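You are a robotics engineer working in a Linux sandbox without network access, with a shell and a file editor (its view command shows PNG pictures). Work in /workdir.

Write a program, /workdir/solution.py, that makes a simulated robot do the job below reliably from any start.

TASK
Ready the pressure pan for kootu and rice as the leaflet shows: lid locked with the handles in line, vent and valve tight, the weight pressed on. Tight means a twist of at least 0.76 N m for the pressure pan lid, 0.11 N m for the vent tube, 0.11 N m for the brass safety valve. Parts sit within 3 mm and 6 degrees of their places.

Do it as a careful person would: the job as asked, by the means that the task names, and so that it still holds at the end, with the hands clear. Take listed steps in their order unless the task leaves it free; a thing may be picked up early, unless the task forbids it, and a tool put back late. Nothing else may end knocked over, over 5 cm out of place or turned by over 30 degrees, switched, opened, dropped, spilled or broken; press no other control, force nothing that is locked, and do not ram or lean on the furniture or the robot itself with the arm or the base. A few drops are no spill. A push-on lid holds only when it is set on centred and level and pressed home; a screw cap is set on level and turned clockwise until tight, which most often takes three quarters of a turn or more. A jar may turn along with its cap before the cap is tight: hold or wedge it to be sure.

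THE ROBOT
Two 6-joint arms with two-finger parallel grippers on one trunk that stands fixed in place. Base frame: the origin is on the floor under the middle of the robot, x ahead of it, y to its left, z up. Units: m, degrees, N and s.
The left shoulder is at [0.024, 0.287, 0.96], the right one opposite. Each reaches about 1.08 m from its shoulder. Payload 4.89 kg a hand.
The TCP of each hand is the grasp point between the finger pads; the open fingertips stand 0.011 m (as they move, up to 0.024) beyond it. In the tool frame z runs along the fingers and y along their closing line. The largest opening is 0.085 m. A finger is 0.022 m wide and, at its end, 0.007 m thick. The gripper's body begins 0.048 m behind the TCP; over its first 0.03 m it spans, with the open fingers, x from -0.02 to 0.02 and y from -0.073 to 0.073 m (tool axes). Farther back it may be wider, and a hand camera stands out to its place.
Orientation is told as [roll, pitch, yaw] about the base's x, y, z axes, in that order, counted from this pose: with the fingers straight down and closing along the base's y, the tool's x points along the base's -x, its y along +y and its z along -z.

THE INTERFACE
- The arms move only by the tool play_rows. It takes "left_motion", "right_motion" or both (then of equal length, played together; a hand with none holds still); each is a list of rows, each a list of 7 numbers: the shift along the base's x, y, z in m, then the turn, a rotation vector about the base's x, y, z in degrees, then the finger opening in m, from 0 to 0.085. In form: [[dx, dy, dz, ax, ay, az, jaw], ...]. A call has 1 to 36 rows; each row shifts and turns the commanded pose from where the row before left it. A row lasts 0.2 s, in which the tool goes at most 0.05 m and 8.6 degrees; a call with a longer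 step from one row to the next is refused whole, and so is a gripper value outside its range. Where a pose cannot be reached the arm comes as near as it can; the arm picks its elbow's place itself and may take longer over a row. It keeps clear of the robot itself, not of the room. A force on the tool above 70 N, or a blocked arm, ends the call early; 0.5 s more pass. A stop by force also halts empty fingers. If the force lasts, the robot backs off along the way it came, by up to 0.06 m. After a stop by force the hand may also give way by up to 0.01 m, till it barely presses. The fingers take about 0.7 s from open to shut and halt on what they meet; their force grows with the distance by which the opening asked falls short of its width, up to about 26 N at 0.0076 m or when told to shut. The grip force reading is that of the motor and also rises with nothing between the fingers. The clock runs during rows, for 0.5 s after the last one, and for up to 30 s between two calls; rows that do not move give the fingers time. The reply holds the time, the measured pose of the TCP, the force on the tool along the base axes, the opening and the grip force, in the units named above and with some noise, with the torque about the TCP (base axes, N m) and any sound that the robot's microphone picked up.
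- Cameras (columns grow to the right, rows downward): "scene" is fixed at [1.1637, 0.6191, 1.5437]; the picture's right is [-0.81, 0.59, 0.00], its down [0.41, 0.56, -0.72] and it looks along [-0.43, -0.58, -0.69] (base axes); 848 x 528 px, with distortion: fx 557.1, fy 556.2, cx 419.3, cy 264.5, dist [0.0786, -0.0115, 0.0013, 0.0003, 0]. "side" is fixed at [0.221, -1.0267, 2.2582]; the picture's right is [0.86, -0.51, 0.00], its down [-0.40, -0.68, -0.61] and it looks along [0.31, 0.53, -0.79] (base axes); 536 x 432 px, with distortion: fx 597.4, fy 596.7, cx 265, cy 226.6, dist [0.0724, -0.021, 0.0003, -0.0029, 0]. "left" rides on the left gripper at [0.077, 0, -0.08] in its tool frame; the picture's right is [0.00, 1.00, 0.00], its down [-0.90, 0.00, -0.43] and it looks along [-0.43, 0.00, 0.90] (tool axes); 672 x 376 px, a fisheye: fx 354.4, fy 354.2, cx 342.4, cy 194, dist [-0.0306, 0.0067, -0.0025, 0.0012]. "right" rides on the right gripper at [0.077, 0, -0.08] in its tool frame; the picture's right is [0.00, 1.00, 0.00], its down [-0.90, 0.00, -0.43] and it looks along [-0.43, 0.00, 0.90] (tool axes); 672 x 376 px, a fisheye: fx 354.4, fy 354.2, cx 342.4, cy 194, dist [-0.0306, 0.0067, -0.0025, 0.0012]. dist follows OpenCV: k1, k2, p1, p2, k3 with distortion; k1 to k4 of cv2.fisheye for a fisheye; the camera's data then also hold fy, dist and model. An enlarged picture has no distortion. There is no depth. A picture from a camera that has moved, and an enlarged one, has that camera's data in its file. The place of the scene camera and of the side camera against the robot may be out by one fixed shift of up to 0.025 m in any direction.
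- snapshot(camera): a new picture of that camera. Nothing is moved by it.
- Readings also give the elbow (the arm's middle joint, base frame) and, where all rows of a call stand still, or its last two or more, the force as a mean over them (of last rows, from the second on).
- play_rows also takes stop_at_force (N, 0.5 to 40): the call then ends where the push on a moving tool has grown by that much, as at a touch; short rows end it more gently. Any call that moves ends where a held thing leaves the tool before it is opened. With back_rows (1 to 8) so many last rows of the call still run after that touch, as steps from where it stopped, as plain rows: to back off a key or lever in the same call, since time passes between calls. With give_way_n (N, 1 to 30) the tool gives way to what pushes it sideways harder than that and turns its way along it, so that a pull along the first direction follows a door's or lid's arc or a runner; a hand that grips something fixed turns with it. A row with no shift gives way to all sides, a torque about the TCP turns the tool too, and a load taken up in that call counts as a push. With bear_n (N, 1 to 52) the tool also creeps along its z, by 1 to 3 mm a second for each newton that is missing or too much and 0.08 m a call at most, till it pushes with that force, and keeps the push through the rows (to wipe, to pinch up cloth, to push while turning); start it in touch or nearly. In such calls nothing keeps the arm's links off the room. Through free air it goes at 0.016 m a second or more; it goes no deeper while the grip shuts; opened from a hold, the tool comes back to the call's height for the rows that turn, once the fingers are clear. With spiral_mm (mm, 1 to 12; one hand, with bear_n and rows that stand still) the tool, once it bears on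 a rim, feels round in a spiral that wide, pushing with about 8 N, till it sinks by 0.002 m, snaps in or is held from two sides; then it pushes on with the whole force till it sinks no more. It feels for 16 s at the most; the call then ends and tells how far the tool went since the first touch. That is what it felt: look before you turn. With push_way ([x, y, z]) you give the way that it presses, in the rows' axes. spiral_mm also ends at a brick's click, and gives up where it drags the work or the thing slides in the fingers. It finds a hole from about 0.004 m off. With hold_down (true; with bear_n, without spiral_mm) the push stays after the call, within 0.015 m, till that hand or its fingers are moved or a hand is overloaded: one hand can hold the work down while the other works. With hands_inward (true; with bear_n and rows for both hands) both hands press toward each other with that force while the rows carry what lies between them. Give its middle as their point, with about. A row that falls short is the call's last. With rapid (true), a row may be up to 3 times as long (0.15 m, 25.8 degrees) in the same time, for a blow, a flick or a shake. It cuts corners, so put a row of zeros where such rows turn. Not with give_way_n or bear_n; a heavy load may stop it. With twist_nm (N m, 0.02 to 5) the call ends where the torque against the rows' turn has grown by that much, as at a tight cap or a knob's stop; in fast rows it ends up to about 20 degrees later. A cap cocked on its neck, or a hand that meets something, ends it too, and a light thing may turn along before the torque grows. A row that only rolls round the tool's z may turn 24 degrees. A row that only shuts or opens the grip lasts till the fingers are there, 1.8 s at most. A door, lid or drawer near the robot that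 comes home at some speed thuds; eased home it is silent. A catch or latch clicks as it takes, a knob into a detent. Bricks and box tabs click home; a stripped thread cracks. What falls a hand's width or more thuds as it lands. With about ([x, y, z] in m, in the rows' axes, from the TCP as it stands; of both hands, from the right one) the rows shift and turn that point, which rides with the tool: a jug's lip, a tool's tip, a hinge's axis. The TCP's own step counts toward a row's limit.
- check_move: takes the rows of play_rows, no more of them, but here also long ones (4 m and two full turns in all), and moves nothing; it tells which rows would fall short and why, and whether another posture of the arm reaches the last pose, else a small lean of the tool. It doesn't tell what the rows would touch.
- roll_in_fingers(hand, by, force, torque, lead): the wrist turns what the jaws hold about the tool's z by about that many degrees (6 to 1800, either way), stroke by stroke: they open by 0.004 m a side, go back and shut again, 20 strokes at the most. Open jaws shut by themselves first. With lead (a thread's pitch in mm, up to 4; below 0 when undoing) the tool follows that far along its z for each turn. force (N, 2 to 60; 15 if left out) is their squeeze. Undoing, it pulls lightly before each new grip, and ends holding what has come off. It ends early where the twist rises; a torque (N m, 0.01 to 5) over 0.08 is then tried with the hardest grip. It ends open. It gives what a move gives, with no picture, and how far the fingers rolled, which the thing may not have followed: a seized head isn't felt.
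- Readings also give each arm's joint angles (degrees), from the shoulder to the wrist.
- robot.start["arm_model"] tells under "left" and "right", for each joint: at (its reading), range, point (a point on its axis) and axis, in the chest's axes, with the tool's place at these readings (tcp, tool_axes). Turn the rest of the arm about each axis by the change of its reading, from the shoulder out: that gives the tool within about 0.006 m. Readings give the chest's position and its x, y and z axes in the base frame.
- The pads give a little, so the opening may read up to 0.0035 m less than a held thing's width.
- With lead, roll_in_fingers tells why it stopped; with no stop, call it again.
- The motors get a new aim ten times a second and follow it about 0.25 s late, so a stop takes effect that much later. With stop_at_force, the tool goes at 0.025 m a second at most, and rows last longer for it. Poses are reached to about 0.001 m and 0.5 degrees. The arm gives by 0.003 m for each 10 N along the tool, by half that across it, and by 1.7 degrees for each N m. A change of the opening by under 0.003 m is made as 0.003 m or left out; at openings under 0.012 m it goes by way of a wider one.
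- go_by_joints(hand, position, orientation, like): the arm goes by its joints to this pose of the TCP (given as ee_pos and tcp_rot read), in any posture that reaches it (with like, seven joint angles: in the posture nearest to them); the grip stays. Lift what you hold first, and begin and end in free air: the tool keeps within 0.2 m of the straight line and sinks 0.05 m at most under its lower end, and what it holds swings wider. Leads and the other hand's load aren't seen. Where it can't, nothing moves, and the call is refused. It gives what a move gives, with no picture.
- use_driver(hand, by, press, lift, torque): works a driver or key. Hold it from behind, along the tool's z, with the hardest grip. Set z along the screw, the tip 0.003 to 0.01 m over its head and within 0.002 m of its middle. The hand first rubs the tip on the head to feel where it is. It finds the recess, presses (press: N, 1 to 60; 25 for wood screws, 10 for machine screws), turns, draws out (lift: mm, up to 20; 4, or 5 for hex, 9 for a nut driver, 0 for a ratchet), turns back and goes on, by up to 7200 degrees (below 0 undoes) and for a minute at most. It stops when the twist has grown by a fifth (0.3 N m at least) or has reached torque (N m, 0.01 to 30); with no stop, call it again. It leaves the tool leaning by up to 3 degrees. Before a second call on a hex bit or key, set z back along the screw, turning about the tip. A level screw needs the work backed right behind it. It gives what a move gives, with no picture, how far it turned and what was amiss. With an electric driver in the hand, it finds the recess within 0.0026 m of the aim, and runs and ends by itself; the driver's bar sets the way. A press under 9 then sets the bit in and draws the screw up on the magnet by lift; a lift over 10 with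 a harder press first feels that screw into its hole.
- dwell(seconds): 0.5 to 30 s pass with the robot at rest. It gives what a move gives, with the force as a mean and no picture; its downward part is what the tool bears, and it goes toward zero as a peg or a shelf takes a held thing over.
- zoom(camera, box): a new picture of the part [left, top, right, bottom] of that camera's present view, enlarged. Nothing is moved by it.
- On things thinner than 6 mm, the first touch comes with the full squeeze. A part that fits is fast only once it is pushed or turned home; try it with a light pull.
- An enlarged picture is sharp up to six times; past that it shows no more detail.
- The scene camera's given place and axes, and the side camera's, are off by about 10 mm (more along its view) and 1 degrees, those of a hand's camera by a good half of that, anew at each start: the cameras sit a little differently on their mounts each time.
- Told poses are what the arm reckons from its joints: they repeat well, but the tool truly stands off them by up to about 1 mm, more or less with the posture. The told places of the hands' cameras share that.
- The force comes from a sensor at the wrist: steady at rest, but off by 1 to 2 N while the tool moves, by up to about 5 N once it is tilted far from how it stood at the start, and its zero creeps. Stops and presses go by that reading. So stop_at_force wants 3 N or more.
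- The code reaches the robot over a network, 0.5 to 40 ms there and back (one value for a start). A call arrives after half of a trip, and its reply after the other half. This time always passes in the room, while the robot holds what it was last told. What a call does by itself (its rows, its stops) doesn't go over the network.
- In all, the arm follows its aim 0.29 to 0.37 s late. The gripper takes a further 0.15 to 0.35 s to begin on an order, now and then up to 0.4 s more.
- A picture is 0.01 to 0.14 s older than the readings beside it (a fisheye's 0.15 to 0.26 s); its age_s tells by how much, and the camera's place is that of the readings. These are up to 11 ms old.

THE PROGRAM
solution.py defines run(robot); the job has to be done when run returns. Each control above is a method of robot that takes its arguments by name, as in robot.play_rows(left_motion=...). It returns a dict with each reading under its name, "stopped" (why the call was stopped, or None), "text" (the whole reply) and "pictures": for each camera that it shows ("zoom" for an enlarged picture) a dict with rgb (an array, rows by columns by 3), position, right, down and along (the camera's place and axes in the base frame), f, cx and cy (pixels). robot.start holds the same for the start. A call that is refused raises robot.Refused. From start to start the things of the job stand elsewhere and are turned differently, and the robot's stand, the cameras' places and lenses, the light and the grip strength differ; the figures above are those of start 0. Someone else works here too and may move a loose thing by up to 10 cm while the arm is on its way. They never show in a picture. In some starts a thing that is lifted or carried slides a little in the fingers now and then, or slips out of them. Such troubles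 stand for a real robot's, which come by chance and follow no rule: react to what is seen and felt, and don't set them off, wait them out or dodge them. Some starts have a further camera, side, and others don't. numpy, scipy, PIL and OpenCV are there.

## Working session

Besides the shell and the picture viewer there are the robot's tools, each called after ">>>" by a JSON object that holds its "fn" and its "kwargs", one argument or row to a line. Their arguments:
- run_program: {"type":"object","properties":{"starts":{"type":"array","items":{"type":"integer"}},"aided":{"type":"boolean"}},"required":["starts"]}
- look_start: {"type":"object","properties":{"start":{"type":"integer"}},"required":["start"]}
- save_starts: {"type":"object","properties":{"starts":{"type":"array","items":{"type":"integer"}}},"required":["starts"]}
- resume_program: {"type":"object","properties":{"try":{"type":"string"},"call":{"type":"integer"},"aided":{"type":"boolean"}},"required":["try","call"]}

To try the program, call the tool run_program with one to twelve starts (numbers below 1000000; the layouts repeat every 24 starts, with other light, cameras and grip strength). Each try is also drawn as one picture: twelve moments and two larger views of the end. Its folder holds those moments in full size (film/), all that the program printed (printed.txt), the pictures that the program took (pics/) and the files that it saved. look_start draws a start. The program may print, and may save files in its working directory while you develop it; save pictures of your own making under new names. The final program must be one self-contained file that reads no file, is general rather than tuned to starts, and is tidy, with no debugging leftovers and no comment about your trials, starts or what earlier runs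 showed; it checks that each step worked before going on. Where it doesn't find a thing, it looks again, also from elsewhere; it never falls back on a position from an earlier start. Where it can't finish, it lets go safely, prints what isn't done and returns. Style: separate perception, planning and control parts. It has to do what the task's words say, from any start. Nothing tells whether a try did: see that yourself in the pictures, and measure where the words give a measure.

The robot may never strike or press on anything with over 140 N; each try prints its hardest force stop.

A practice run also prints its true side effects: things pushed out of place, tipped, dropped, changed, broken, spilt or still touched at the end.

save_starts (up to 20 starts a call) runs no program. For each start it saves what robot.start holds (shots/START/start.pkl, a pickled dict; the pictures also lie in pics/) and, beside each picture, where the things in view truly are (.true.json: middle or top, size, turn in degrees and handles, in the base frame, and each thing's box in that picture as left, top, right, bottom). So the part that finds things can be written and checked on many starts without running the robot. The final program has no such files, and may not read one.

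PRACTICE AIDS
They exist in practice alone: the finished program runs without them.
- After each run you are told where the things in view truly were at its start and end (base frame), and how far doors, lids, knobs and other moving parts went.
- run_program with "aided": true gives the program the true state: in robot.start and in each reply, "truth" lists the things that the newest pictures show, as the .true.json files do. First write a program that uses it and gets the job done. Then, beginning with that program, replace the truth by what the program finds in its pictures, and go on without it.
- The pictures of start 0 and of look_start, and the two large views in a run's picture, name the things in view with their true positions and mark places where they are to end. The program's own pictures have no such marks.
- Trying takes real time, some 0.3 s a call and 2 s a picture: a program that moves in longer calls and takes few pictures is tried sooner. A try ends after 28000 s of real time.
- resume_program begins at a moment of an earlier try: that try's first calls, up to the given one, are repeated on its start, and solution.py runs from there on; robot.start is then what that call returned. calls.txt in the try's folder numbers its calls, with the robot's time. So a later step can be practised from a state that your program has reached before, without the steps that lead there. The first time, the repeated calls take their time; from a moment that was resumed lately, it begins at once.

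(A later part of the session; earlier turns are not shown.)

```bash
cd /workdir && ls && wc -l src/*.py && cat src/6_task.py
```

```text
build.py
dev
last.sh
lg.sh
mont.py
pics
runs
shots
solution.py
src
src_017
start0
tmp
  136 src/1_geometry.py
  190 src/2_shapes.py
  355 src/3_perception.py
  210 src/4_planning.py
  136 src/5_control.py
  590 src/6_task.py
 1617 total
# ======================================================================================
# The job
# ======================================================================================

LOOSE_THINGS = {"right": (TRIVET, RICE, CABBAGE, COVER),
                "left": (LID, RED_WASHER, VENT, BLACK_WASHER, VALVE, WEIGHT)}
LOOKOUTS = {"right": [(x, y, 1.08) for x, y in ((0.68, -0.24), (0.80, -0.42), (0.78, -0.05), (0.66, -0.46),
                                                (0.82, -0.24), (0.62, 0.0), (0.56, -0.3), (0.68, 0.12))],
            "left": [(x, y, 1.02) for x, y in ((0.66, 0.32), (0.66, 0.50), (0.66, 0.14), (0.80, 0.42),
                                               (0.80, 0.24), (0.55, 0.32), (0.70, -0.04))]}
PARKED = {"right": hand_pose((0.48, -0.40, 1.08)), "left": hand_pose((0.48, 0.42, 1.08))}
# distance (as a share of the usual one), yaw, slant, ahead, aside
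CALIBRATION_VIEWS = ((1, 0, 0, 17, 0), (1, 85, 0, 12, 0), (1.5, 30, 0, 17, 20), (1, 0, 28, 17, 0),
                     (1.5, -30, 0, 32, -10), (1, -85, 0, 12, 0))
LID_TWIST = 1.3                   # N m, against the 0.76 asked for
LID_START = 30.0                  # the angle between the handles at which the lid is set on
LID_RESTART = 46.0                # turned back out of the lugs, it runs free a while before they take again
NUT_TWISTS = (0.18, 0.18, 0.15, 0.13)       # N m, against the 0.11 asked for; a weak grip slips first
THREAD_LEAD = 1.25                # mm
STACK = {TRIVET: 0.005, RICE: 0.012, CABBAGE: 0.051, COVER: 0.090}      # feet above the pan's foot
TOLERANCE, ANGLE_TOLERANCE = 0.003, 6.0
WORK_YAW = 55.0                   # the left hand's yaw over the lid


class Job:
    def __init__(self, robot):
        self.robot = robot
        self.left, self.right = Hand(robot, "left"), Hand(robot, "right")
        self.known = {}           # where each thing was last seen
        self.taken = {}           # where each thing was last picked up
        self.misses = Counter()   # how often the fingers have failed to grip each thing
        self.placed = set()       # what has been let go of at its seat
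        self.stack = {}           # the poses of the things in the pan, in the pan's frame
        self.home = None          # where the pan stood before it was drawn near

    def steps(self):
        return [("the right hand's camera checked", self.right, lambda: self.get_ready(self.right, TRIVET)),
                ("the pan drawn within reach", self.right, self.draw_pan),
                ("the trivet in the pan", self.right, lambda: self.put_in_pan(TRIVET)),
                ("the rice pan on the trivet", self.right, lambda: self.put_in_pan(RICE)),
                ("the cabbage pan on the rice pan", self.right, lambda: self.put_in_pan(CABBAGE)),
                ("the cover on the cabbage pan", self.right, lambda: self.put_in_pan(COVER)),
                ("the left hand's camera checked", self.left, lambda: self.get_ready(self.left, RED_WASHER)),
                ("the pan held by its handle", self.right, self.steady_pan),
                ("the lid set on", self.left, self.put_lid),
                ("the lid locked", self.left, self.lock_lid),
                ("the red washer on its stud", self.left, lambda: self.put_washer(RED_WASHER, VENT_STUD)),
                ("the vent tube tight", self.left, lambda: self.screw_on(VENT, VENT_STUD)),
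                ("the black washer on its stud", self.left, lambda: self.put_washer(BLACK_WASHER, VALVE_STUD)),
                ("the safety valve tight", self.left, lambda: self.screw_on(VALVE, VALVE_STUD)),
                ("the weight pressed on", self.left, self.put_weight),
                ("the pan back in its place", self.right, self.return_pan)]

    # ---- moving and looking ----------------------------------------------------------

    def obstacles(self, but=None):
        return np.vstack([np.zeros((0, 4))] + [columns(shape, pose) for shape, pose in self.known.items()
                                                if shape is not but])

    def move(self, hand, goal, jaw=None, but=None):
        """Take a hand to a pose, over whatever lies between."""
        hand.jaw = hand.jaw if jaw is None else jaw
        hand.go(*route(hand.side, hand.pose, hand.wound, goal, hand.hull(), self.obstacles(but)))

    def move_near(self, hand, goal):
        """Take a hand to a pose for looking, or as near to it as is clear and within reach."""
        hand.jaw = hand.jaw if hand.holds else 0.085
        for _ in range(2):
            goal = within_reach(hand.side, clear_above(goal, hand.hull(), self.obstacles()), 0.012)
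        self.move(hand, goal)

    def view_of(self, hand, shape, pose, yaw=0.0, margin=0.012):
        """An enlarged view of a thing from nearly straight above."""
        middle = pose @ shape.pivot
        distance, ahead = (0.165, 5) if shape.small else (0.10 + 1.7 * shape.radius, 21)
        self.move_near(hand, viewing_pose(middle, distance, yaw, ahead=ahead))
        return hand.look(middle, shape.radius + margin)

    def survey(self, hand, lookout, wanted):
        """Note where the loose things of a hand's side lie; gives the candidates for one of them."""
        self.move_near(hand, hand_pose(lookout))
        view, found = hand.look(), []
        for shape in dict.fromkeys((*LOOSE_THINGS[hand.side], PAN, wanted)):
            if shape is wanted or not (shape in self.known or shape is hand.holds):
                fits = candidates(view, shape, shape.rest_z)
                if self.stack and shape is not PAN:
                    fits = [fit for fit in fits if apart(fit.pose, self.known[PAN]) > PAN.radius]
                if fits and fits[0].merit > (0.35 if shape in self.known else 0.27):
                    self.known[shape] = fits[0].pose.at_height(shape.rest_z)
                if shape is wanted:
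                    found = [fit for fit in fits[:2] if fit.merit > 0.12]
        return found

    def guesses(self, hand, shape):
        """Where a thing may lie: its last place, then what the lookouts show, clear sightings first."""
        lookouts, faint = list(LOOKOUTS[hand.side]), []
        if shape in self.known:
            x, y, _ = self.known[shape].p
            lookouts.insert(0, (x - 0.06, y, 1.02))
            yield self.known[shape]
        for lookout in lookouts:
            fits = self.survey(hand, lookout, shape)
            faint += [fit for fit in fits if fit.merit < 0.27]
            yield from (fit.pose for fit in fits if fit.merit >= 0.27)
        yield from (fit.pose for fit in sorted(faint, key=lambda fit: -fit.merit)[:8])

    def find(self, hand, shape):
        """A close view of a thing and its pose in it; the thing is searched for where need be."""
        for guess in self.guesses(hand, shape):
            guess, yaw = levelled(shape, guess).at_height(shape.rest_z), 0.0
            if shape in GRIPS:
                guess = self.handiest(hand, shape, guess)
                yaw = np.clip(upright(guess @ GRIPS[shape].tool).yaw, -YAW_LIMIT, YAW_LIMIT)
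            view = self.view_of(hand, shape, guess, yaw, 0.02)
            if hand.calibrated:
                fit = resting_pose(view, shape, guess)
            else:
                fit = locate(view, shape, guess, 0.018, 6, ASKEW, span(0.028, 0.007))
            if fit.sure:
                self.known[shape] = fit.pose
                return view, fit.pose
        raise Trouble(f"the {shape.name} was not found")

    def get_ready(self, hand, shape):
        """Learn how a hand's camera sits on its mount, from views of one thing."""
        other = self.left if hand is self.right else self.right
        self.move(other, PARKED[other.side])
        _, pose = self.find(hand, shape)
        middle, sightings = pose.at_height(shape.rest_z) @ shape.pivot, []
        for share, *angles in CALIBRATION_VIEWS:
            self.move_near(hand, viewing_pose(middle, share * (0.15 + shape.radius), *angles))
            view = hand.look(middle, shape.radius + 0.025)
            fit = locate(view, shape, pose, 0.028, 0, ASKEW)
            if fit.sure:
                sightings.append((view, fit))
        if len(sightings) < len(CALIBRATION_VIEWS) - 1:
            raise Trouble(f"the {shape.name} was not seen well enough")
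        correction, pose, misfit = calibrate(sightings, shape)
        if misfit > 0.0006:
            raise Trouble(f"the views of the {shape.name} do not agree")
        hand.correction, hand.calibrated, self.known[shape] = correction, True, pose

    # ---- picking and carrying --------------------------------------------------------

    def handiest(self, hand, shape, pose):
        """The pose by which to grip a thing; after a failed grip, the hand comes from another side."""
        yaw = (0, 90, 45, -45, -90)[self.misses[shape] % 5]
        return best_turn(hand.side, shape, pose, self.obstacles(shape), yaw)

    def pick(self, hand, shape):
        grip = GRIPS[shape]
        above, pose = self.find(hand, shape)
        pose, leans = self.handiest(hand, shape, pose), pose.tilt > 1.5
        self.move(hand, (pose @ grip.tool).raised(grip.hover), grip.opening, but=shape)
        near = self.look_at_grip(hand, shape, pose)
        freedom = LOOSE if leans else UPRIGHT
        pose = refine([above, near], shape, pose, freedom, 0.0012 / near.pixel_size(pose.p)).pose
        if not locate(near, shape, pose, 0.0015, 0, freedom).good:
            raise Trouble(f"the {shape.name} is no longer where it was seen")
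        self.taken[shape] = pose if leans else levelled(shape, pose)
        self.misses[shape] += 1
        self.grasp(hand, shape, self.taken[shape])
        self.misses[shape] -= 1
        hand.rise(0.025)

    def grasp(self, hand, shape, pose):
        """Come down on a thing from right above it, and grip it."""
        grip = GRIPS[shape]
        tool = pose @ grip.tool
        if hand.lower_to(tool):
            if hand.pose.p[2] > tool.p[2] + 0.003:
                raise Trouble(f"the fingers met something on the way to the {shape.name}")
            hand.rise(0.002)
        hand.shut(shape, pose, grip.width)
        hand.load.p[1] = grip.tool.inverse().p[1]       # the closing fingers centre it
        del self.known[shape]
        self.placed.discard(shape)

    @staticmethod
    def look_at_grip(hand, shape, pose):
        if shape.small:
            return hand.look(pose @ shape.pivot, 0.012 + max(shape.radius, 0.45 * shape.height))
        return hand.look()

    def see_load(self, hand, view):
        """Measure how the held thing sits in the fingers, and leave it out of later fits in that view."""
        shape, expected = hand.holds, hand.pose @ hand.load
        fit = held_pose(view, shape, expected, hand.pose @ GRIPS[shape].pinch, GRIPS[shape].sag)
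        if not fit.good or hand.width > hand.held_width + 0.0011:
            raise Trouble(f"the {shape.name} does not sit well in the fingers")
        hand.load = hand.pose.inverse() @ fit.pose
        view.block(shape, fit.pose)

    def set_down(self, hand, seat, slack=0.003, force=4.0):
        """Lower the held thing onto its seat, and make sure that it got there."""
        tool = seat @ hand.load.inverse()
        hand.go(tool.at_height(hand.pose.p[2]))
        if not hand.lower_to(tool.raised(0.009), force + 1):
            hand.lower_to(tool.raised(-0.006), force, 0.0015)
        if hand.pose.p[2] > tool.p[2] + slack:
            raise Trouble(f"the {hand.holds.name} caught on its way down")

    def leave(self, hand, seat):
        shape = hand.holds
        hand.open(GRIPS[shape].release)
        self.known[shape] = seat
        self.placed.add(shape)

    def put_back(self, hand):
        """Set the held thing down where it was picked up."""
        shape, place = hand.holds, self.taken[hand.holds]
        self.move(hand, place.raised(0.025) @ hand.load.inverse())
        self.set_down(hand, place, 0.02)
        hand.open(GRIPS[shape].opening)
        self.known[shape] = place
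        hand.rise(GRIPS[shape].hover)

    # ---- the pan ---------------------------------------------------------------------

    def find_pan(self, hand):
        view, pose = self.find(hand, PAN)
        self.known[PAN] = on_table(PAN, refine([view], PAN, pose, UPRIGHT).pose, view.camera.p)
        return self.known[PAN]

    def see_pan(self, view):
        """The pan's pose as a view shows it; it must still stand where it was found."""
        fit = locate(view, PAN, self.known[PAN], 0.006, 2, UPRIGHT)
        if not fit.good or apart(fit.pose, self.known[PAN]) > 0.004:
            raise Trouble("the pan is no longer where it was seen")
        return levelled(PAN, fit.pose)

    def hold_pan(self):
        hand, pan = self.right, self.find_pan(self.right)
        self.move(hand, (pan @ PAN_HANDLE_TOOL).raised(0.06), 0.06)
        if hand.look().colour_match(HANDLE_END, pan.p[None], pan.R)[0] < 0.5:
            raise Trouble("the pan is no longer where it was seen")
        if hand.lower_to(pan @ PAN_HANDLE_TOOL, 6):
            raise Trouble("the fingers met something on the way to the pan's handle")
        hand.shut(PAN, pan, PAN_HANDLE_WIDTH)

    def slide_pan(self, goal):
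        """Slide the held pan over the table, and let go of it."""
        hand = self.right
        hand.go(hand.pose.shifted((goal.p - (hand.pose @ hand.load).p) * [1, 1, 0]), stride=0.012)
        self.known[PAN] = (hand.pose @ hand.load).at_height(TABLE_Z)
        hand.open(0.06)
        hand.go(hand.pose.raised(0.09))

    def draw_pan(self):
        hand, pan = self.right, self.find_pan(self.right)
        if reach_lacking(pan) < 0.004:
            return
        self.move_near(hand, viewing_pose(pan.p - [0.17, 0, 0], 0.42, ahead=22))
        places = grid(pan.p[0] + np.arange(-0.42, 0.1, 0.004), pan.p[1] + span(0.26, 0.004), [TRAY_Z])
        goal = work_place(pan, places, *table_map(hand.look(), places))
        if apart(goal, pan) > 0.004:
            self.hold_pan()
            self.home = self.home or self.known[PAN]
            self.slide_pan(goal)
            pan = self.find_pan(hand)
        if reach_lacking(pan) > 0.008:
            raise Trouble("the pan does not stand within reach of both hands")

    def steady_pan(self):
        self.draw_pan()
        self.hold_pan()

    def return_pan(self):
        hand = self.right
        self.move(self.left, PARKED["left"], 0.085)
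        if hand.holds is PAN:
            self.slide_pan(self.home or self.known[PAN])
        self.move(hand, PARKED["right"], 0.085)

    # ---- what goes into the pan ------------------------------------------------------

    def support_of(self, shape):
        """The pose, in the pan's frame, of what a thing in the pan rests on."""
        index = list(STACK).index(shape)
        return self.stack[list(STACK)[index - 1]] if index else Pose([0, 0, 0])

    def seat_in_pan(self, shape):
        """A thing's pose at its seat, with its gripped side turned to the right hand.

        The seat lies halfway between the middle of what bears the thing and of what surrounds it.
        """
        around = self.stack[TRIVET] if shape in (CABBAGE, COVER) else Pose([0, 0, 0])
        offset = (self.support_of(shape).p + around.p) * [0.5, 0.5, 0]
        return self.known[PAN] @ level_pose(offset + UP * STACK[shape], 180)

    def look_into_pan(self, shape):
        """Note how a thing sits in the pan; gives its error as a share of what is allowed."""
        hand, pan = self.right, self.find_pan(self.right)
        mouth = pan @ PAN.pivot
        self.move_near(hand, viewing_pose(mouth, 0.25, -110, -18, 18))
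        view = hand.look(mouth, PAN.radius + 0.008)
        fit = locate(view, shape, self.seat_in_pan(shape), 0.012, 8, UPRIGHT, (0.0, 0.004))
        if not fit.good:
            self.placed.discard(shape)
            raise Trouble(f"the {shape.name} is not seen in the pan")
        pose = self.stack[shape] = self.see_pan(view).inverse() @ levelled(shape, fit.pose)
        self.known[shape] = pan @ pose
        return max(norm(pose.p[:2]) / TOLERANCE * (1.0 if shape in (TRIVET, RICE) else 0.8),
                   apart(pose, self.support_of(shape)) / TOLERANCE,
                   (pose.p[2] - STACK[shape]) / TOLERANCE * (shape is not RICE),
                   abs(wrap(pose.yaw, 180)) / ANGLE_TOLERANCE * (shape is TRIVET))

    def put_in_pan(self, shape):
        hand = self.right
        if shape not in self.placed:
            if shape in self.taken:
                self.draw_pan()
            self.pick(hand, shape)
            self.lower_into_pan(shape)
        for allowed in (0.7, 0.75, 0.85, 1.0):
            if self.look_into_pan(shape) < allowed:
                return
            if shape is RICE:
                self.nudge_rice()
            else:
                self.shift_in_pan(shape)
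        raise Trouble(f"the {shape.name} does not sit in its place")

    def lower_into_pan(self, shape):
        """An inner pan goes in far side first: the hand is too wide to follow it straight down."""
        hand = self.right
        self.move(hand, self.seat_in_pan(shape).at_height(TABLE_Z + PAN.height + 0.018)
                  @ hand.load.inverse())
        view = hand.look()
        self.see_load(hand, view)
        self.see_pan(view)
        seat = self.seat_in_pan(shape)
        if shape is RICE:
            tool = dipped(seat, 13.0, 0.023) @ hand.load.inverse()
            hand.go(tool.raised(PAN.height))
            if hand.lower_to(tool.raised(0.009), 5):
                raise Trouble("the rice pan caught on its way down")
            hand.lower_to(tool, 3, 0.0015)
        elif shape is CABBAGE:
            sag = Pose(UP, FINGERS_DOWN @ hand.load.R).tilt
            self.set_down(hand, dipped(seat, max(2.0, sag), 0.008), 0.007, 5.5)
        else:
            self.set_down(hand, seat, 0.007)
        self.leave(hand, seat)
        self.back_out_of_pan()

    def back_out_of_pan(self):
        hand = self.right
        out = hand.pose.at_height(TABLE_Z + 0.15)
        hand.go(hand.pose @ Pose(-UP * 0.02), out, stride=0.015)
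        hand.go(within_reach(hand.side, hand_pose(out.p + UP * 0.01, upright(out).yaw)))

    def shift_in_pan(self, shape):
        """Grip a thing where it lies in the pan, and set it over onto its seat."""
        hand, grip, seat = self.right, GRIPS[shape], self.seat_in_pan(shape)
        pose = level_pose(self.known[shape].p, self.known[shape].yaw if shape.period else seat.yaw)
        pose = pose.shifted(room_in_pan(self.known[PAN], pose @ grip.tool))
        if shape is CABBAGE:
            pose, seat = leaning_in(pose), leaning_in(seat)
        self.move(hand, (pose @ grip.tool).at_height(TABLE_Z + 0.16), grip.release)
        self.grasp(hand, shape, pose)
        tool = seat @ hand.load.inverse()
        hand.go(hand.pose.raised(0.003), tool.at_height(hand.pose.p[2] + 0.004))
        hand.lower_to(tool, 3, 0.0015)
        self.leave(hand, seat)
        self.back_out_of_pan()

    def nudge_rice(self):
        """Push the rice pan to its seat with the shut fingers, from inside its wall."""
        hand, rice = self.right, self.known[RICE]
        miss = (self.seat_in_pan(RICE).p - levelled(RICE, rice).p) * [1, 1, 0]
        tool, way = nudging_pose(rice, unit(miss))
        self.move(hand, tool.at_height(TABLE_Z + 0.15), 0.0)
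        if not hand.lower_to(tool):
            hand.feel(unit(miss) * way + miss, 9, 0.001)
            hand.go(tool, stride=0.005)
        self.back_out_of_pan()

    # ---- the lid ---------------------------------------------------------------------

    def put_lid(self):
        hand = self.left
        if LID not in self.placed:
            pan = self.find_pan(hand)
            self.pick(hand, LID)
            seat = pan @ level_pose(UP * LID_FOOT, LID_START)
            self.move(hand, seat.raised(0.022) @ hand.load.inverse())
            self.see_load(hand, hand.look())
            self.set_down(hand, seat)
            self.placed.add(LID)
            self.known[LID] = seat
            hand.swivel(seat.p, -10, bear_n=10)
            self.leave(hand, hand.pose @ hand.load)
            hand.rise(0.03)
        self.see_lid()

    def see_lid(self, yaw=0.0):
        hand, guess = self.left, self.known[LID]
        fit = locate(self.view_of(hand, LID, guess, yaw), LID, guess, 0.006, 25, UPRIGHT)
        if not fit.good or fit.pose.p[2] > TABLE_Z + LID_FOOT + 0.004:
            raise Trouble("the lid is not seen down on the pan")
        self.known[LID] = levelled(LID, fit.pose).at_height(TABLE_Z + LID_FOOT)
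        return self.known[LID]

    def between_handles(self, lid):
        return wrap(lid.yaw - self.known[PAN].yaw)

    def lock_lid(self):
        """Turn the lid home; if it comes tight off the line, undo it and begin from farther back."""
        self.see_lid()
        start = None
        for allowed in (3.5, 4.5, ANGLE_TOLERANCE):
            twist = self.turn_lid(start)
            between = self.between_handles(self.see_lid(WORK_YAW))
            if abs(between) < allowed:
                return print(f"The lid is locked with {twist:.2f} N m, {between:.1f} degrees off the line.")
            start = LID_RESTART if start is None else np.clip(start - between, LID_START, 2 * LID_START)
        raise Trouble("the handles are not in line")

    def turn_lid(self, start):
        """Turn the lid by its handle, first back to an angle if one is given; gives the twist reached."""
        hand, grip, lid = self.left, LID_HANDLE_GRIP, self.known[LID]
        tool = lid @ grip.tool
        self.move(hand, tool.raised(grip.hover), grip.opening)
        if hand.lower_to(tool):
            raise Trouble("the fingers met something on the way to the lid's handle")
        hand.rest(3)
        free_force, twists = hand.force, [0.0]
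        hand.shut(LID, lid, grip.width)
        if start is not None:
            hand.swivel(lid.p, start - self.between_handles(lid))
        while np.mean(twists[-2:]) < LID_TWIST:
            between = self.between_handles(hand.pose @ hand.load)
            step = 0.6 if abs(between) < 4 or twists[-1] > 0.65 else 1.8
            if twists[-1] >= LID_TWIST:
                hand.rest(3)
            elif between < -21 or len(twists) > 120 or hand.swivel(lid.p, -step):
                raise Trouble("the lid does not come tight")
            twists.append(hand.twist_about(lid.p, free_force))
            self.known[LID] = hand.pose @ hand.load
        hand.open(grip.release)
        hand.rise(grip.hover)
        return np.mean(twists[-2:])

    # ---- the fittings on the lid -----------------------------------------------------

    def measure(self, shape, guess):
        """The pose of a fitting on the lid, from two views with the empty left hand."""
        hand = self.left
        above = self.view_of(hand, shape, guess, WORK_YAW)
        first = locate(above, shape, guess, 0.005, 30, UPRIGHT).pose.at_height(guess.p[2])
        middle = first @ shape.pivot
        self.move_near(hand, viewing_pose(middle, 0.165, WORK_YAW, ahead=33))
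        aslant = self.look_at_grip(hand, shape, first)
        fit = max((refine([above, aslant], shape, first.raised(z), UPRIGHT, 0.001 / aslant.pixel_size(middle))
                   for z in (0.0, 0.003, 0.006)), key=lambda fit: fit.edges)
        if not fit.good:
            self.placed.discard(shape)
            raise Trouble(f"the {shape.name} is not seen on the lid")
        self.known[shape] = level_pose(fit.pose.p, WORK_YAW)
        return self.known[shape]

    def slip_over(self, shape, top, depth):
        """Lower a small part over the top of a stud or tube, by that depth at most."""
        hand = self.left
        self.pick(hand, shape)
        for spiral in (2, 3, 4):
            self.move(hand, top.raised(0.018) @ hand.load.inverse())
            self.see_load(hand, self.look_at_grip(hand, shape, hand.pose @ hand.load))
            tool = top @ hand.load.inverse()
            hand.go(tool.raised(0.003), stride=0.01)
            hand.settle(tool)
            hand.lower_to(tool.p[2] - depth, 3, max(0.001, depth / 15))
            enough = 0.0035
            if tool.p[2] - hand.pose.p[2] < enough:
                if "sank" in str(hand.rest(5, bear_n=5, spiral_mm=spiral)):
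                    enough = 0.002
            if tool.p[2] - hand.pose.p[2] >= enough:
                return self.leave(hand, hand.pose @ hand.load)
            hand.rise(0.012)
        raise Trouble(f"the {shape.name} does not go on")

    def put_washer(self, washer, stud):
        hand = self.left
        if washer not in self.placed:
            seat = self.measure(stud, self.known[LID] @ Pose(SEATS[stud]))
            self.slip_over(washer, seat.raised(stud.height), 0.005)
            hand.rise(0.03)
        seat = self.known[stud]
        fit = locate(self.view_of(hand, washer, seat, WORK_YAW), washer, seat, 0.004, 0, LOOSE)
        if not fit.good or apart(fit.pose, seat) > 0.002:
            self.placed.discard(washer)
            raise Trouble(f"the {washer.name} does not lie around its stud")

    def screw_on(self, nut, stud):
        hand, grip, seat = self.left, GRIPS[nut], self.known[stud]
        if nut in self.placed:
            self.move(hand, (self.known[nut] @ grip.tool).raised(grip.hover), grip.release, but=nut)
            if hand.lower_to(self.known[nut] @ grip.tool):
                raise Trouble(f"the fingers met something on the way to the {nut.name}")
            hand.call("roll_in_fingers", hand=hand.side, by=-240, force=30, lead=-THREAD_LEAD)
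        else:
            self.slip_over(nut, seat.raised(stud.height), 0.008)
            hand.settle(seat)
        for twist in NUT_TWISTS:
            reply = hand.call("roll_in_fingers", hand=hand.side, by=1800, force=30, torque=twist,
                              lead=THREAD_LEAD)
            if reply["stopped"]:
                break
        hand.rise(nut.height + 0.01)
        gap = self.measure(nut, seat.raised(0.002)).p[2] - seat.p[2] - 0.002
        if "torque" not in str(reply["stopped"]) or gap > TOLERANCE:
            raise Trouble(f"the {nut.name} does not come tight")
        print(f"The {nut.name} is down on its washer and holds {twist} N m.")

    def put_weight(self):
        hand, vent = self.left, self.known[VENT]
        seat = vent.raised(WEIGHT_FOOT)
        if WEIGHT not in self.placed:
            hand.heard = ""
            self.slip_over(WEIGHT, vent.raised(VENT.height), 0.028)
        tool = hand_pose(seat.p + UP * (WEIGHT.height + fingertip(0)), WORK_YAW)
        self.move(hand, tool.raised(0.02))
        hand.open(0.0)
        hand.touch_down(0.023)
        for push in (10, 20, 30, 40, 51):
            if "snap" not in hand.heard:
                hand.rest(7, bear_n=push)
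        home = "snap" in hand.heard or hand.pose.p[2] < tool.p[2] + 0.0007
        hand.rise(0.03)
        if not home:
            raise Trouble("the weight does not snap on")

    # ---- when a step fails -----------------------------------------------------------

    def recover(self, hand):
        """Empty a hand and get it clear after a mishap, so that the step can be tried afresh."""
        if hand.holds in GRIPS and hand.holds not in self.placed:
            try:
                hand.rise(0.03)
                return self.put_back(hand)
            except Trouble as trouble:
                print(f"Trouble: {trouble}.")
                if hand.holds:
                    hand.lower_to(TABLE_Z)
        if hand.jaw == 0:
            hand.open(min(0.085, max(hand.width + 0.009, 0.0125)))
        hand.rise(0.04)

    def note_slip(self, shape, pose):
        """A lost thing is looked for first right below where it left the fingers."""
        self.known[shape] = levelled(shape, pose).at_height(shape.rest_z)
        if shape in (*STACK, LID) and apart(pose, self.known[PAN]) < 0.03:
            self.known[shape] = self.known[shape].at_height(TABLE_Z + STACK.get(shape, LID_FOOT))
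            self.placed.add(shape)

    def attempt(self, hand, step, tries=5):
        for left in reversed(range(tries)):
            try:
                return step()
            except Trouble as trouble:
                print(f"Trouble: {trouble}.")
                if isinstance(trouble, Slip):
                    self.note_slip(trouble.shape, trouble.pose)
                self.recover(hand)
                if not left:
                    raise

    def stand_down(self):
        """Let go of everything safely and take the hands away."""
        actions = [lambda hand=hand: self.recover(hand) for hand in (self.left, self.right)
                   if hand.holds in GRIPS]
        for action in (*actions, self.return_pan):
            try:
                action()
            except (Trouble, self.robot.Refused) as trouble:
                print(f"Trouble: {trouble}.")


def run(robot):
    job = Job(robot)
    steps = job.steps()
    for done, (_, hand, step) in enumerate(steps):
        try:
            job.attempt(hand, step)
        except (Trouble, robot.Refused) as trouble:
            job.stand_down()
            print(f"Stopped, since {trouble}. Not done: {'; '.join(s[0] for s in steps[done:])}.")
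            return
    print("The pressure pan is ready.")
```

```bash
cd /workdir && cat src/3_perception.py
```

```text
# ======================================================================================
# Perception: shapes are found by their colours and edges, then fitted to the edges
# ======================================================================================

def ramp(value, low, high):
    return np.clip((value - low) / (high - low), 0.0, 1.0)


def told_pose(picture):
    axes = np.column_stack([picture["right"], picture["down"], picture["along"]])
    return Pose(picture["position"], Rotation.from_matrix(axes).as_matrix())


def to_pixels(picture, points):
    """Where points given in a hand camera's own axes lie in its picture."""
    flat = points[..., :2] / np.maximum(points[..., 2:], 1e-4)
    if picture.get("model") == "fisheye":
        radius = norm(flat)[..., None] + 1e-9
        angle = np.arctan(radius)
        flat = flat * angle * np.polyval([*picture["dist"][::-1], 1.0], angle ** 2) / radius
    return flat * [picture["f"], picture.get("fy", picture["f"])] + [picture["cx"], picture["cy"]]


def meets_box(origin, rays, low, high):
    """Which of the stretches from origin to origin + ray pass through a box."""
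    rays = np.where(np.abs(rays) < 1e-9, 1e-9, rays)
    a, b = (low - origin) / rays, (high - origin) / rays
    enter, leave = np.minimum(a, b).max(-1), np.maximum(a, b).min(-1)
    return (enter < leave) & (enter < 1) & (leave > 0)


class View:
    """A picture from a hand camera, with the camera's corrected pose and what blocks its sight."""

    DIRECTIONS = 8

    def __init__(self, picture, correction, tool, opening):
        self.picture, self.tool, self.opening = picture, tool, opening
        self.camera = told_pose(picture) @ correction
        self.size = vec(*picture["rgb"].shape[1::-1])
        self.blocked = np.zeros(picture["rgb"].shape[:2], np.uint8)

    def project(self, points):
        return to_pixels(self.picture, (points - self.camera.p) @ self.camera.R)

    def pixel_size(self, point):
        return norm(point - self.camera.p) / self.picture["f"]

    def block(self, shape, pose):
        """Leave out of later fits the part of the picture that a thing covers."""
        rims = np.vstack([circlet(shape.radius + 0.0007, z, 24) for z in (0, shape.height)])
        pixels = np.clip(self.project(pose @ rims), -5000, 5000).astype(np.int32)
        cv2.fillConvexPoly(self.blocked, cv2.convexHull(pixels), 1)

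    def inside(self, pixels):
        return ((pixels > 3) & (pixels < self.size - 4)).all(-1)

    def nearest(self, image, pixels):
        index = np.clip(np.rint(pixels), 0, self.size - 1).astype(int)
        return image[index[..., 1], index[..., 0]]

    def shows(self, points):
        """Which points lie in the picture and are hidden neither by the hand nor by its load."""
        pixels = self.project(points)
        seen = self.inside(pixels) & (self.nearest(self.blocked, pixels) == 0)
        eye = self.tool.inverse() @ self.camera.p
        rays = (points - self.camera.p) @ self.tool.R
        tip, half = fingertip(self.opening), self.opening / 2
        for side in (vec(1, 1, 1), vec(1, -1, 1)):
            for low, high in (((-0.0118, half - 0.0005, -0.05), (0.0118, half + 0.014, tip + 0.001)),
                              ((-0.02, half, -0.05), (0.02, half + 0.032, tip - 0.037)),
                              ((-0.02, 0, -0.1), (0.02, 0.075, tip - 0.052))):
                seen &= ~meets_box(eye, rays, side * low, side * high)
        return seen

    @cached_property
    def colours(self):
        """For each colour, how surely each pixel has it."""
        rgb = cv2.GaussianBlur(self.picture["rgb"].astype(np.float32), (0, 0), 1.0)
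        r, g, b = np.moveaxis(rgb, -1, 0)
        redness, yellowness = (r - g) / (r + g + 12), (g - b) / (g + b + 12)
        plain = ramp(redness, -0.17, -0.07)
        grey = plain * ramp(redness, 0.17, 0.10) * ramp(yellowness, 0.22, 0.13)
        black = grey * ramp(rgb.max(-1), 115, 75)
        return {"plain": plain, "teal": (1 - plain) * ramp(yellowness, 0.3, 0.15), "black": black,
                "steel": grey * ramp(rgb.max(-1), 55, 90), "red": ramp(redness, 0.17, 0.30),
                "brass": ramp(yellowness, 0.12, 0.28) * ramp(redness, -0.02, 0.03)
                * ramp(redness, 0.28, 0.2),
                "green": ramp(yellowness, 0.1, 0.2) * ramp(redness, 0.06, 0.02),
                "wood": ramp(redness, 0.04, 0.07) * ramp(yellowness, 0.10, 0.15)}

    def colour_match(self, patches, places, rotation):
        """How well a shape's coloured points match the picture at each of many places."""
        match = np.ones(len(places))
        for colour, points in patches:
            pixels = self.project(places[:, None] + points @ rotation.T)
            value = self.nearest(self.colours[colour.split()[-1]], pixels)
            value = 1 - value if colour.startswith("not") else value
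            known = self.inside(pixels)
            if len(places) < 200:
                known = self.shows(places[:, None] + points @ rotation.T)
            match *= ((value * known).sum(1) + 0.3) / (known.sum(1) + 0.6)
        return match

    @cached_property
    def gradients(self):
        """The colour gradient's tensor at each pixel, and the strength of a faint true edge."""
        rgb = cv2.GaussianBlur(self.picture["rgb"].astype(np.float32), (0, 0), 0.9)
        gx, gy = (cv2.Scharr(rgb, cv2.CV_32F, *order) / 32 for order in ((1, 0), (0, 1)))
        tensor = np.dstack([(gx * gx).sum(-1), (gx * gy).sum(-1), (gy * gy).sum(-1)])
        grain = np.sqrt(np.percentile(tensor[::4, ::4, 0] + tensor[::4, ::4, 2], 30))
        return tensor, 2.0 + 1.5 * grain

    def across(self, tensor, nx, ny):
        """The strength of an edge with that normal, in faint edges."""
        xx, xy, yy = tensor[..., 0], tensor[..., 1], tensor[..., 2]
        normal = xx * nx * nx + 2 * xy * nx * ny + yy * ny * ny
        return np.sqrt(np.maximum(normal - 3 * (xx + yy - normal), 0)) / self.gradients[1]

    @cached_property
    def edge_maps(self):
        angles = np.arange(self.DIRECTIONS, dtype=np.float32) * np.pi / self.DIRECTIONS
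        strengths = [self.across(self.gradients[0], np.cos(a), np.sin(a)) for a in angles]
        return np.dstack([s / (s + 2) for s in strengths]).astype(np.float32)

    def normals(self, points, tangents):
        along = unit(self.project(points + 1e-4 * tangents) - self.project(points))
        return along[..., ::-1] * [1, -1]

    def edge_match(self, maps, points, tangents):
        """The mean edge strength under each row of points."""
        pixels, normals = self.project(points), self.normals(points, tangents)
        angle = np.arctan2(normals[..., 1], normals[..., 0])
        direction = np.rint(angle * self.DIRECTIONS / np.pi).astype(int) % self.DIRECTIONS
        index = np.clip(np.rint(pixels), 0, self.size - 1).astype(int)
        return (maps[index[..., 1], index[..., 0], direction] * self.inside(pixels)).mean(-1)

    def soft_edge_maps(self, blur):
        return cv2.GaussianBlur(self.edge_maps, (0, 0), max(0.6, blur))

    def outline(self, shape, pose):
        """The shape's edge points that this picture shows, and their tangents."""
        points, tangents = shape.samples(pose.inverse() @ self.camera.p)
        points, tangents = pose @ points, tangents @ pose.R.T
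        seen = self.shows(points)
        return points[seen], tangents[seen], seen.mean()

    def edge_offsets(self, points, tangents, reach):
        """For each point: its normal, the way to the edge near it (pixels), that edge's strength."""
        normals = self.normals(points, tangents)
        steps = span(2.5 * reach + 1, 0.5)
        probe = (self.project(points)[:, None] + steps[:, None] * normals[:, None]).astype(np.float32)
        tensor = cv2.remap(self.gradients[0], probe[..., 0], probe[..., 1], cv2.INTER_LINEAR)
        strength = self.across(tensor, normals[:, :1], normals[:, 1:])
        before, here, after = strength[:, :-4], strength[:, 2:-2], strength[:, 4:]
        peak = (here >= strength[:, 1:-3]) & (here >= strength[:, 3:-1])
        merit = peak * here / (here + 3) * np.exp(-0.5 * (steps[2:-2] / reach) ** 2)
        best = np.arange(len(points)), merit.argmax(1)
        bend = np.minimum(before[best] - 2 * here[best] + after[best], -1e-3)
        fine = np.clip(0.5 * (before[best] - after[best]) / bend, -0.6, 0.6)
        return normals, steps[2:-2][best[1]] + fine, here[best] * peak[best]


class Fit:
    """A shape's pose as fitted, with the share of its edges and colours that the pictures bear out."""

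    def __init__(self, shape, pose, views):
        self.pose, hits, shown = pose, [np.zeros(1)], []
        for view in views:
            points, tangents, share = view.outline(shape, pose)
            shown.append(share)
            if len(points):
                slack = 0.9 + 0.00012 / view.pixel_size(pose.p)
                _, offsets, strength = view.edge_offsets(points, tangents, slack)
                hits.append((np.abs(offsets) < slack) * ramp(strength, 0.5, 1.3))
        self.edges = np.concatenate(hits).mean() * ramp(max(shown), 0.1, 0.3)
        self.colours = max(view.colour_match(shape.colours + shape.marks, pose.p[None], pose.R)[0]
                           for view in views)
        self.merit = self.edges * np.sqrt(self.colours)
        self.good = self.edges > 0.38
        self.sure = self.good and self.colours > 0.3


# How far a fit may stray from its guess: shifts along x, y, z and turns about them
RESTING = (0.01, 0.01, 0.0003, 0.1, 0.1, 10)
UPRIGHT = (0.01, 0.01, 0.003, 0.2, 0.2, 10)
LOOSE = (0.01, 0.01, 0.006, 6, 6, 10)
ASKEW = (0.02, 0.02, 0.012, 1, 1, 10)         # while the camera's place on its mount is not known


def refine(views, shape, pose, freedom=RESTING, first_reach=3.0, frame=None):
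    """Move a shape from a near guess onto the edges in the views."""
    frame = frame or Pose(pose @ shape.pivot)
    spread = vec(*freedom[:5], freedom[5] if shape.period else 0.01)
    guess, pivot, state = frame.inverse() @ pose, frame.p, np.zeros(6)
    for reach in np.geomspace(first_reach, 1.0, 7):
        stiffness, pull = np.diag(spread ** -2), -state / spread ** 2
        for view in views:
            points, tangents, _ = view.outline(shape, pose)
            if len(points) < 8:
                continue
            normals, offsets, strength = view.edge_offsets(points, tangents, reach)
            pixels = view.project(points)
            slope = np.stack([((view.project(points + 1e-5 * axis) - pixels) * normals).sum(1) / 1e-5
                              for axis in frame.R.T], 1)
            levers = frame.inverse() @ points - state[:3]
            jacobian = np.hstack([slope, np.radians(np.cross(levers, slope))])
            noise = 0.3 + 0.00005 / view.pixel_size(pivot)
            weight = strength ** 2 / (strength ** 2 + 1) / (1 + (offsets / (0.7 * reach)) ** 2) ** 2
            weight *= min(1.0, 30 / len(points)) / noise ** 2
            stiffness += jacobian.T @ (jacobian * weight[:, None])
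            pull += jacobian.T @ (weight * offsets)
        state = state + np.linalg.solve(stiffness, pull)
        pose = frame @ Pose(state[:3], turn(state[3:])) @ guess
    return Fit(shape, pose, views)


def best_apart(places, scores, distance, count):
    """The indices of the best scores whose places lie apart."""
    scores, chosen = scores.copy(), []
    while len(chosen) < count and scores.max() > 0:
        chosen.append(scores.argmax())
        scores[norm(places - places[chosen[-1]]) < distance] = 0
    return chosen


def locate(view, shape, guess, within=0.008, yaw_within=0.0, freedom=RESTING, heights=(0.0,), lean=0.0):
    """Find a shape near a guessed pose; with lean, also propped up on one side by up to that angle."""
    pixel = view.pixel_size(guess @ shape.pivot)
    step = max(1.5 * pixel, within / (8 if lean else 12))
    maps = view.soft_edge_maps(0.45 * step / pixel)
    shifts = grid(span(within, step), span(within, step), heights)
    yaw_step = min(8.0, np.degrees(1.5 * step / shape.radius))
    turns = grid(span(lean, 4), span(lean, 4), span(min(yaw_within, shape.period / 2), yaw_step))
    poses, tried, scores = [], [], []
    for angles in turns[norm(turns[:, :2]) <= 1.15 * lean]:
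        pose = (guess @ level_pose([0, 0, 0], angles[2])).turned(turn(angles * [1, 1, 0]), guess @ shape.pivot)
        pose = pose.raised(shape.radius * np.radians(norm(angles[:2])))
        points, tangents, _ = view.outline(shape, pose)
        if len(points) < 8:
            continue
        every = len(points) // 110 + 1
        edges = view.edge_match(maps, points[::every] + shifts[:, None], tangents[::every])
        colours = view.colour_match(shape.colours + shape.marks, pose.p + shifts, pose.R)
        poses.append(pose)
        tried.append(np.c_[shifts, np.tile(angles * [step / 3, step / 3, step / yaw_step], (len(shifts), 1))])
        scores.append(edges * (0.15 + colours))
    if not poses:
        return Fit(shape, guess, [view])
    tried = np.vstack(tried)
    starts = best_apart(tried, np.concatenate(scores), 2.5 * step, 2 + len(heights) + int(lean))
    return max((refine([view], shape, poses[k // len(shifts)].shifted(tried[k, :3]), freedom,
                       max(2.5, step / pixel)) for k in starts), key=lambda fit: fit.merit)


def resting_pose(view, shape, guess):
    """Find a loose thing near a guess: level on its stand, a tray or the table, or leaning on a rim."""
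    levels = np.unique(np.minimum([shape.rest_z, TRAY_Z, TABLE_Z], shape.rest_z))
    level = locate(view, shape, guess, 0.018, 30 if shape.small else 6, RESTING, levels - guess.p[2])
    if level.edges > 0.6 or shape.small or shape is PAN:
        return level
    leaning = locate(view, shape, guess.at_height(TABLE_Z), 0.016, 6, LOOSE, (0.0, 0.004), lean=8)
    leaning = locate(view, shape, leaning.pose, 0.002, 180 if shape is TRIVET else 3, LOOSE)
    return leaning if leaning.edges > level.edges + 0.12 else level


def held_pose(view, shape, guess, pinch, sag):
    """Find a held thing. It may sag by some degrees, and may have slid or swung between the pads."""
    pixel = view.pixel_size(pinch.p)
    maps, reach = view.soft_edge_maps(0.0004 / pixel), max(2.5, 0.0006 / pixel)

    def best_fit(swings, slides, freedom, count):
        tried, scores, shifts = [guess], [np.full(1, 1e-6)], slides @ pinch.R.T
        for angles in grid(span(sag, 1.5), swings, [0]):
            pose = guess.turned(turn(pinch.R @ angles), pinch.p)
            points, tangents, _ = view.outline(shape, pose)
            if len(points) >= 8:
                every = len(points) // 110 + 1
                scores.append(view.edge_match(maps, points[::every] + shifts[:, None], tangents[::every]))
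                tried += [pose.shifted(shift) for shift in shifts]
        places = np.array([np.r_[pose.p, 0.02 * pose.R[:, 2]] for pose in tried])
        return max((refine([view], shape, tried[k], freedom, reach, pinch)
                    for k in best_apart(places, np.concatenate(scores), 0.0015, count)),
                   key=lambda fit: fit.edges - 8 * norm(fit.pose.p - guess.p))

    give, play = 0.05 + sag / 3, 0.0001 if shape.small else 0.001
    kept = best_fit([0], grid(span(0.001, 0.0005), [0], span(play, 0.001)),
                    (0.0007, 0.0005, play, give, give, give), 3)
    if kept.edges > 0.7:
        return kept
    slid = best_fit(span(24, 6 if shape.height + shape.radius < 0.03 else 2),
                    grid(span(0.008, 0.0008), [0], np.arange(-0.004, 0.013, 0.0016)),
                    (0.0015, 0.0005, 0.002, give, 2, give), 5)
    return slid if slid.edges > kept.edges + 0.2 else kept


def candidates(view, shape, z, count=3):
    """The likeliest level poses of a shape that rests at height z anywhere in a wide view."""
    step = 0.0025 if shape.small else 0.004
    ahead = view.camera.R[:, 2]
    middle = view.camera.p + ahead * (z - view.camera.p[2]) / min(ahead[2], -0.3)
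    places = grid(middle[0] + span(0.27, step), middle[1] + span(0.36, step), [z])
    places = places[view.shows(places + shape.pivot)]
    if not len(places):
        return []
    colours = view.colour_match(shape.colours, places, np.eye(3))
    likely = np.argsort(-colours)[:600 if shape.small else 9000]
    places, scores = places[likely], colours[likely]
    if not shape.small:
        points, tangents = shape.samples(UP, round_only=True)
        maps = view.soft_edge_maps(0.45 * step / view.pixel_size(middle))
        scores = scores * view.edge_match(maps, places[:, None] + points[::3], tangents[::3])
    fits = [locate(view, shape, Pose(places[k]), step, 180, UPRIGHT)
            for k in best_apart(places, scores, min(0.03, 1.5 * shape.radius), count)]
    return sorted(fits, key=lambda fit: -fit.merit)


def calibrate(sightings, shape):
    """The camera's true pose against its told one, from views of one resting thing.

    Gives the correction, the thing's pose and the misfit of the worst view (m).
    """
    matches = []
    for view, fit in sightings:
        points, tangents, _ = view.outline(shape, fit.pose)
        normals, offsets, strength = view.edge_offsets(points, tangents, 1.2)
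        sure = (strength > 1) & (np.abs(offsets) < 2)
        pixels = view.project(points) + normals * offsets[:, None]
        matches.append((view, told_pose(view.picture), fit.pose.inverse() @ points[sure],
                        pixels[sure], normals[sure] * view.pixel_size(fit.pose.p)))
    first = sightings[0][1].pose

    def unpack(x):
        return (Pose(x[:3], turn(x[3:6])),
                level_pose(first.at_height(shape.rest_z).p + x[6:9], first.yaw + x[9]))

    def misfits(x):
        correction, pose = unpack(x)
        return [((to_pixels(view.picture, (told @ correction).inverse() @ (pose @ points)) - pixels)
                 * normals).sum(1) for view, told, points, pixels, normals in matches]

    spread = vec(*[0.006] * 3, *[0.7] * 3, 0.02, 0.02, 0.0005, 3 if shape.period else 0.01)
    solved = least_squares(lambda x: np.concatenate(
        [m / (1e-4 * np.sqrt(len(m) / 6)) for m in misfits(x * spread)] + [x]), np.zeros(10))
    worst = max(np.sqrt(np.mean(m ** 2)) for m in misfits(solved.x * spread))
    return (*unpack(solved.x * spread), worst)


def table_map(view, places):
    """For places at the table's height: whether the view shows them, shows wood, shows a tray."""
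    pixels, seen = view.project(places), view.shows(places)
    return (seen, seen & (view.nearest(view.colours["wood"], pixels) > 0.5),
            seen & (view.nearest(view.colours["teal"], pixels) > 0.5))
```

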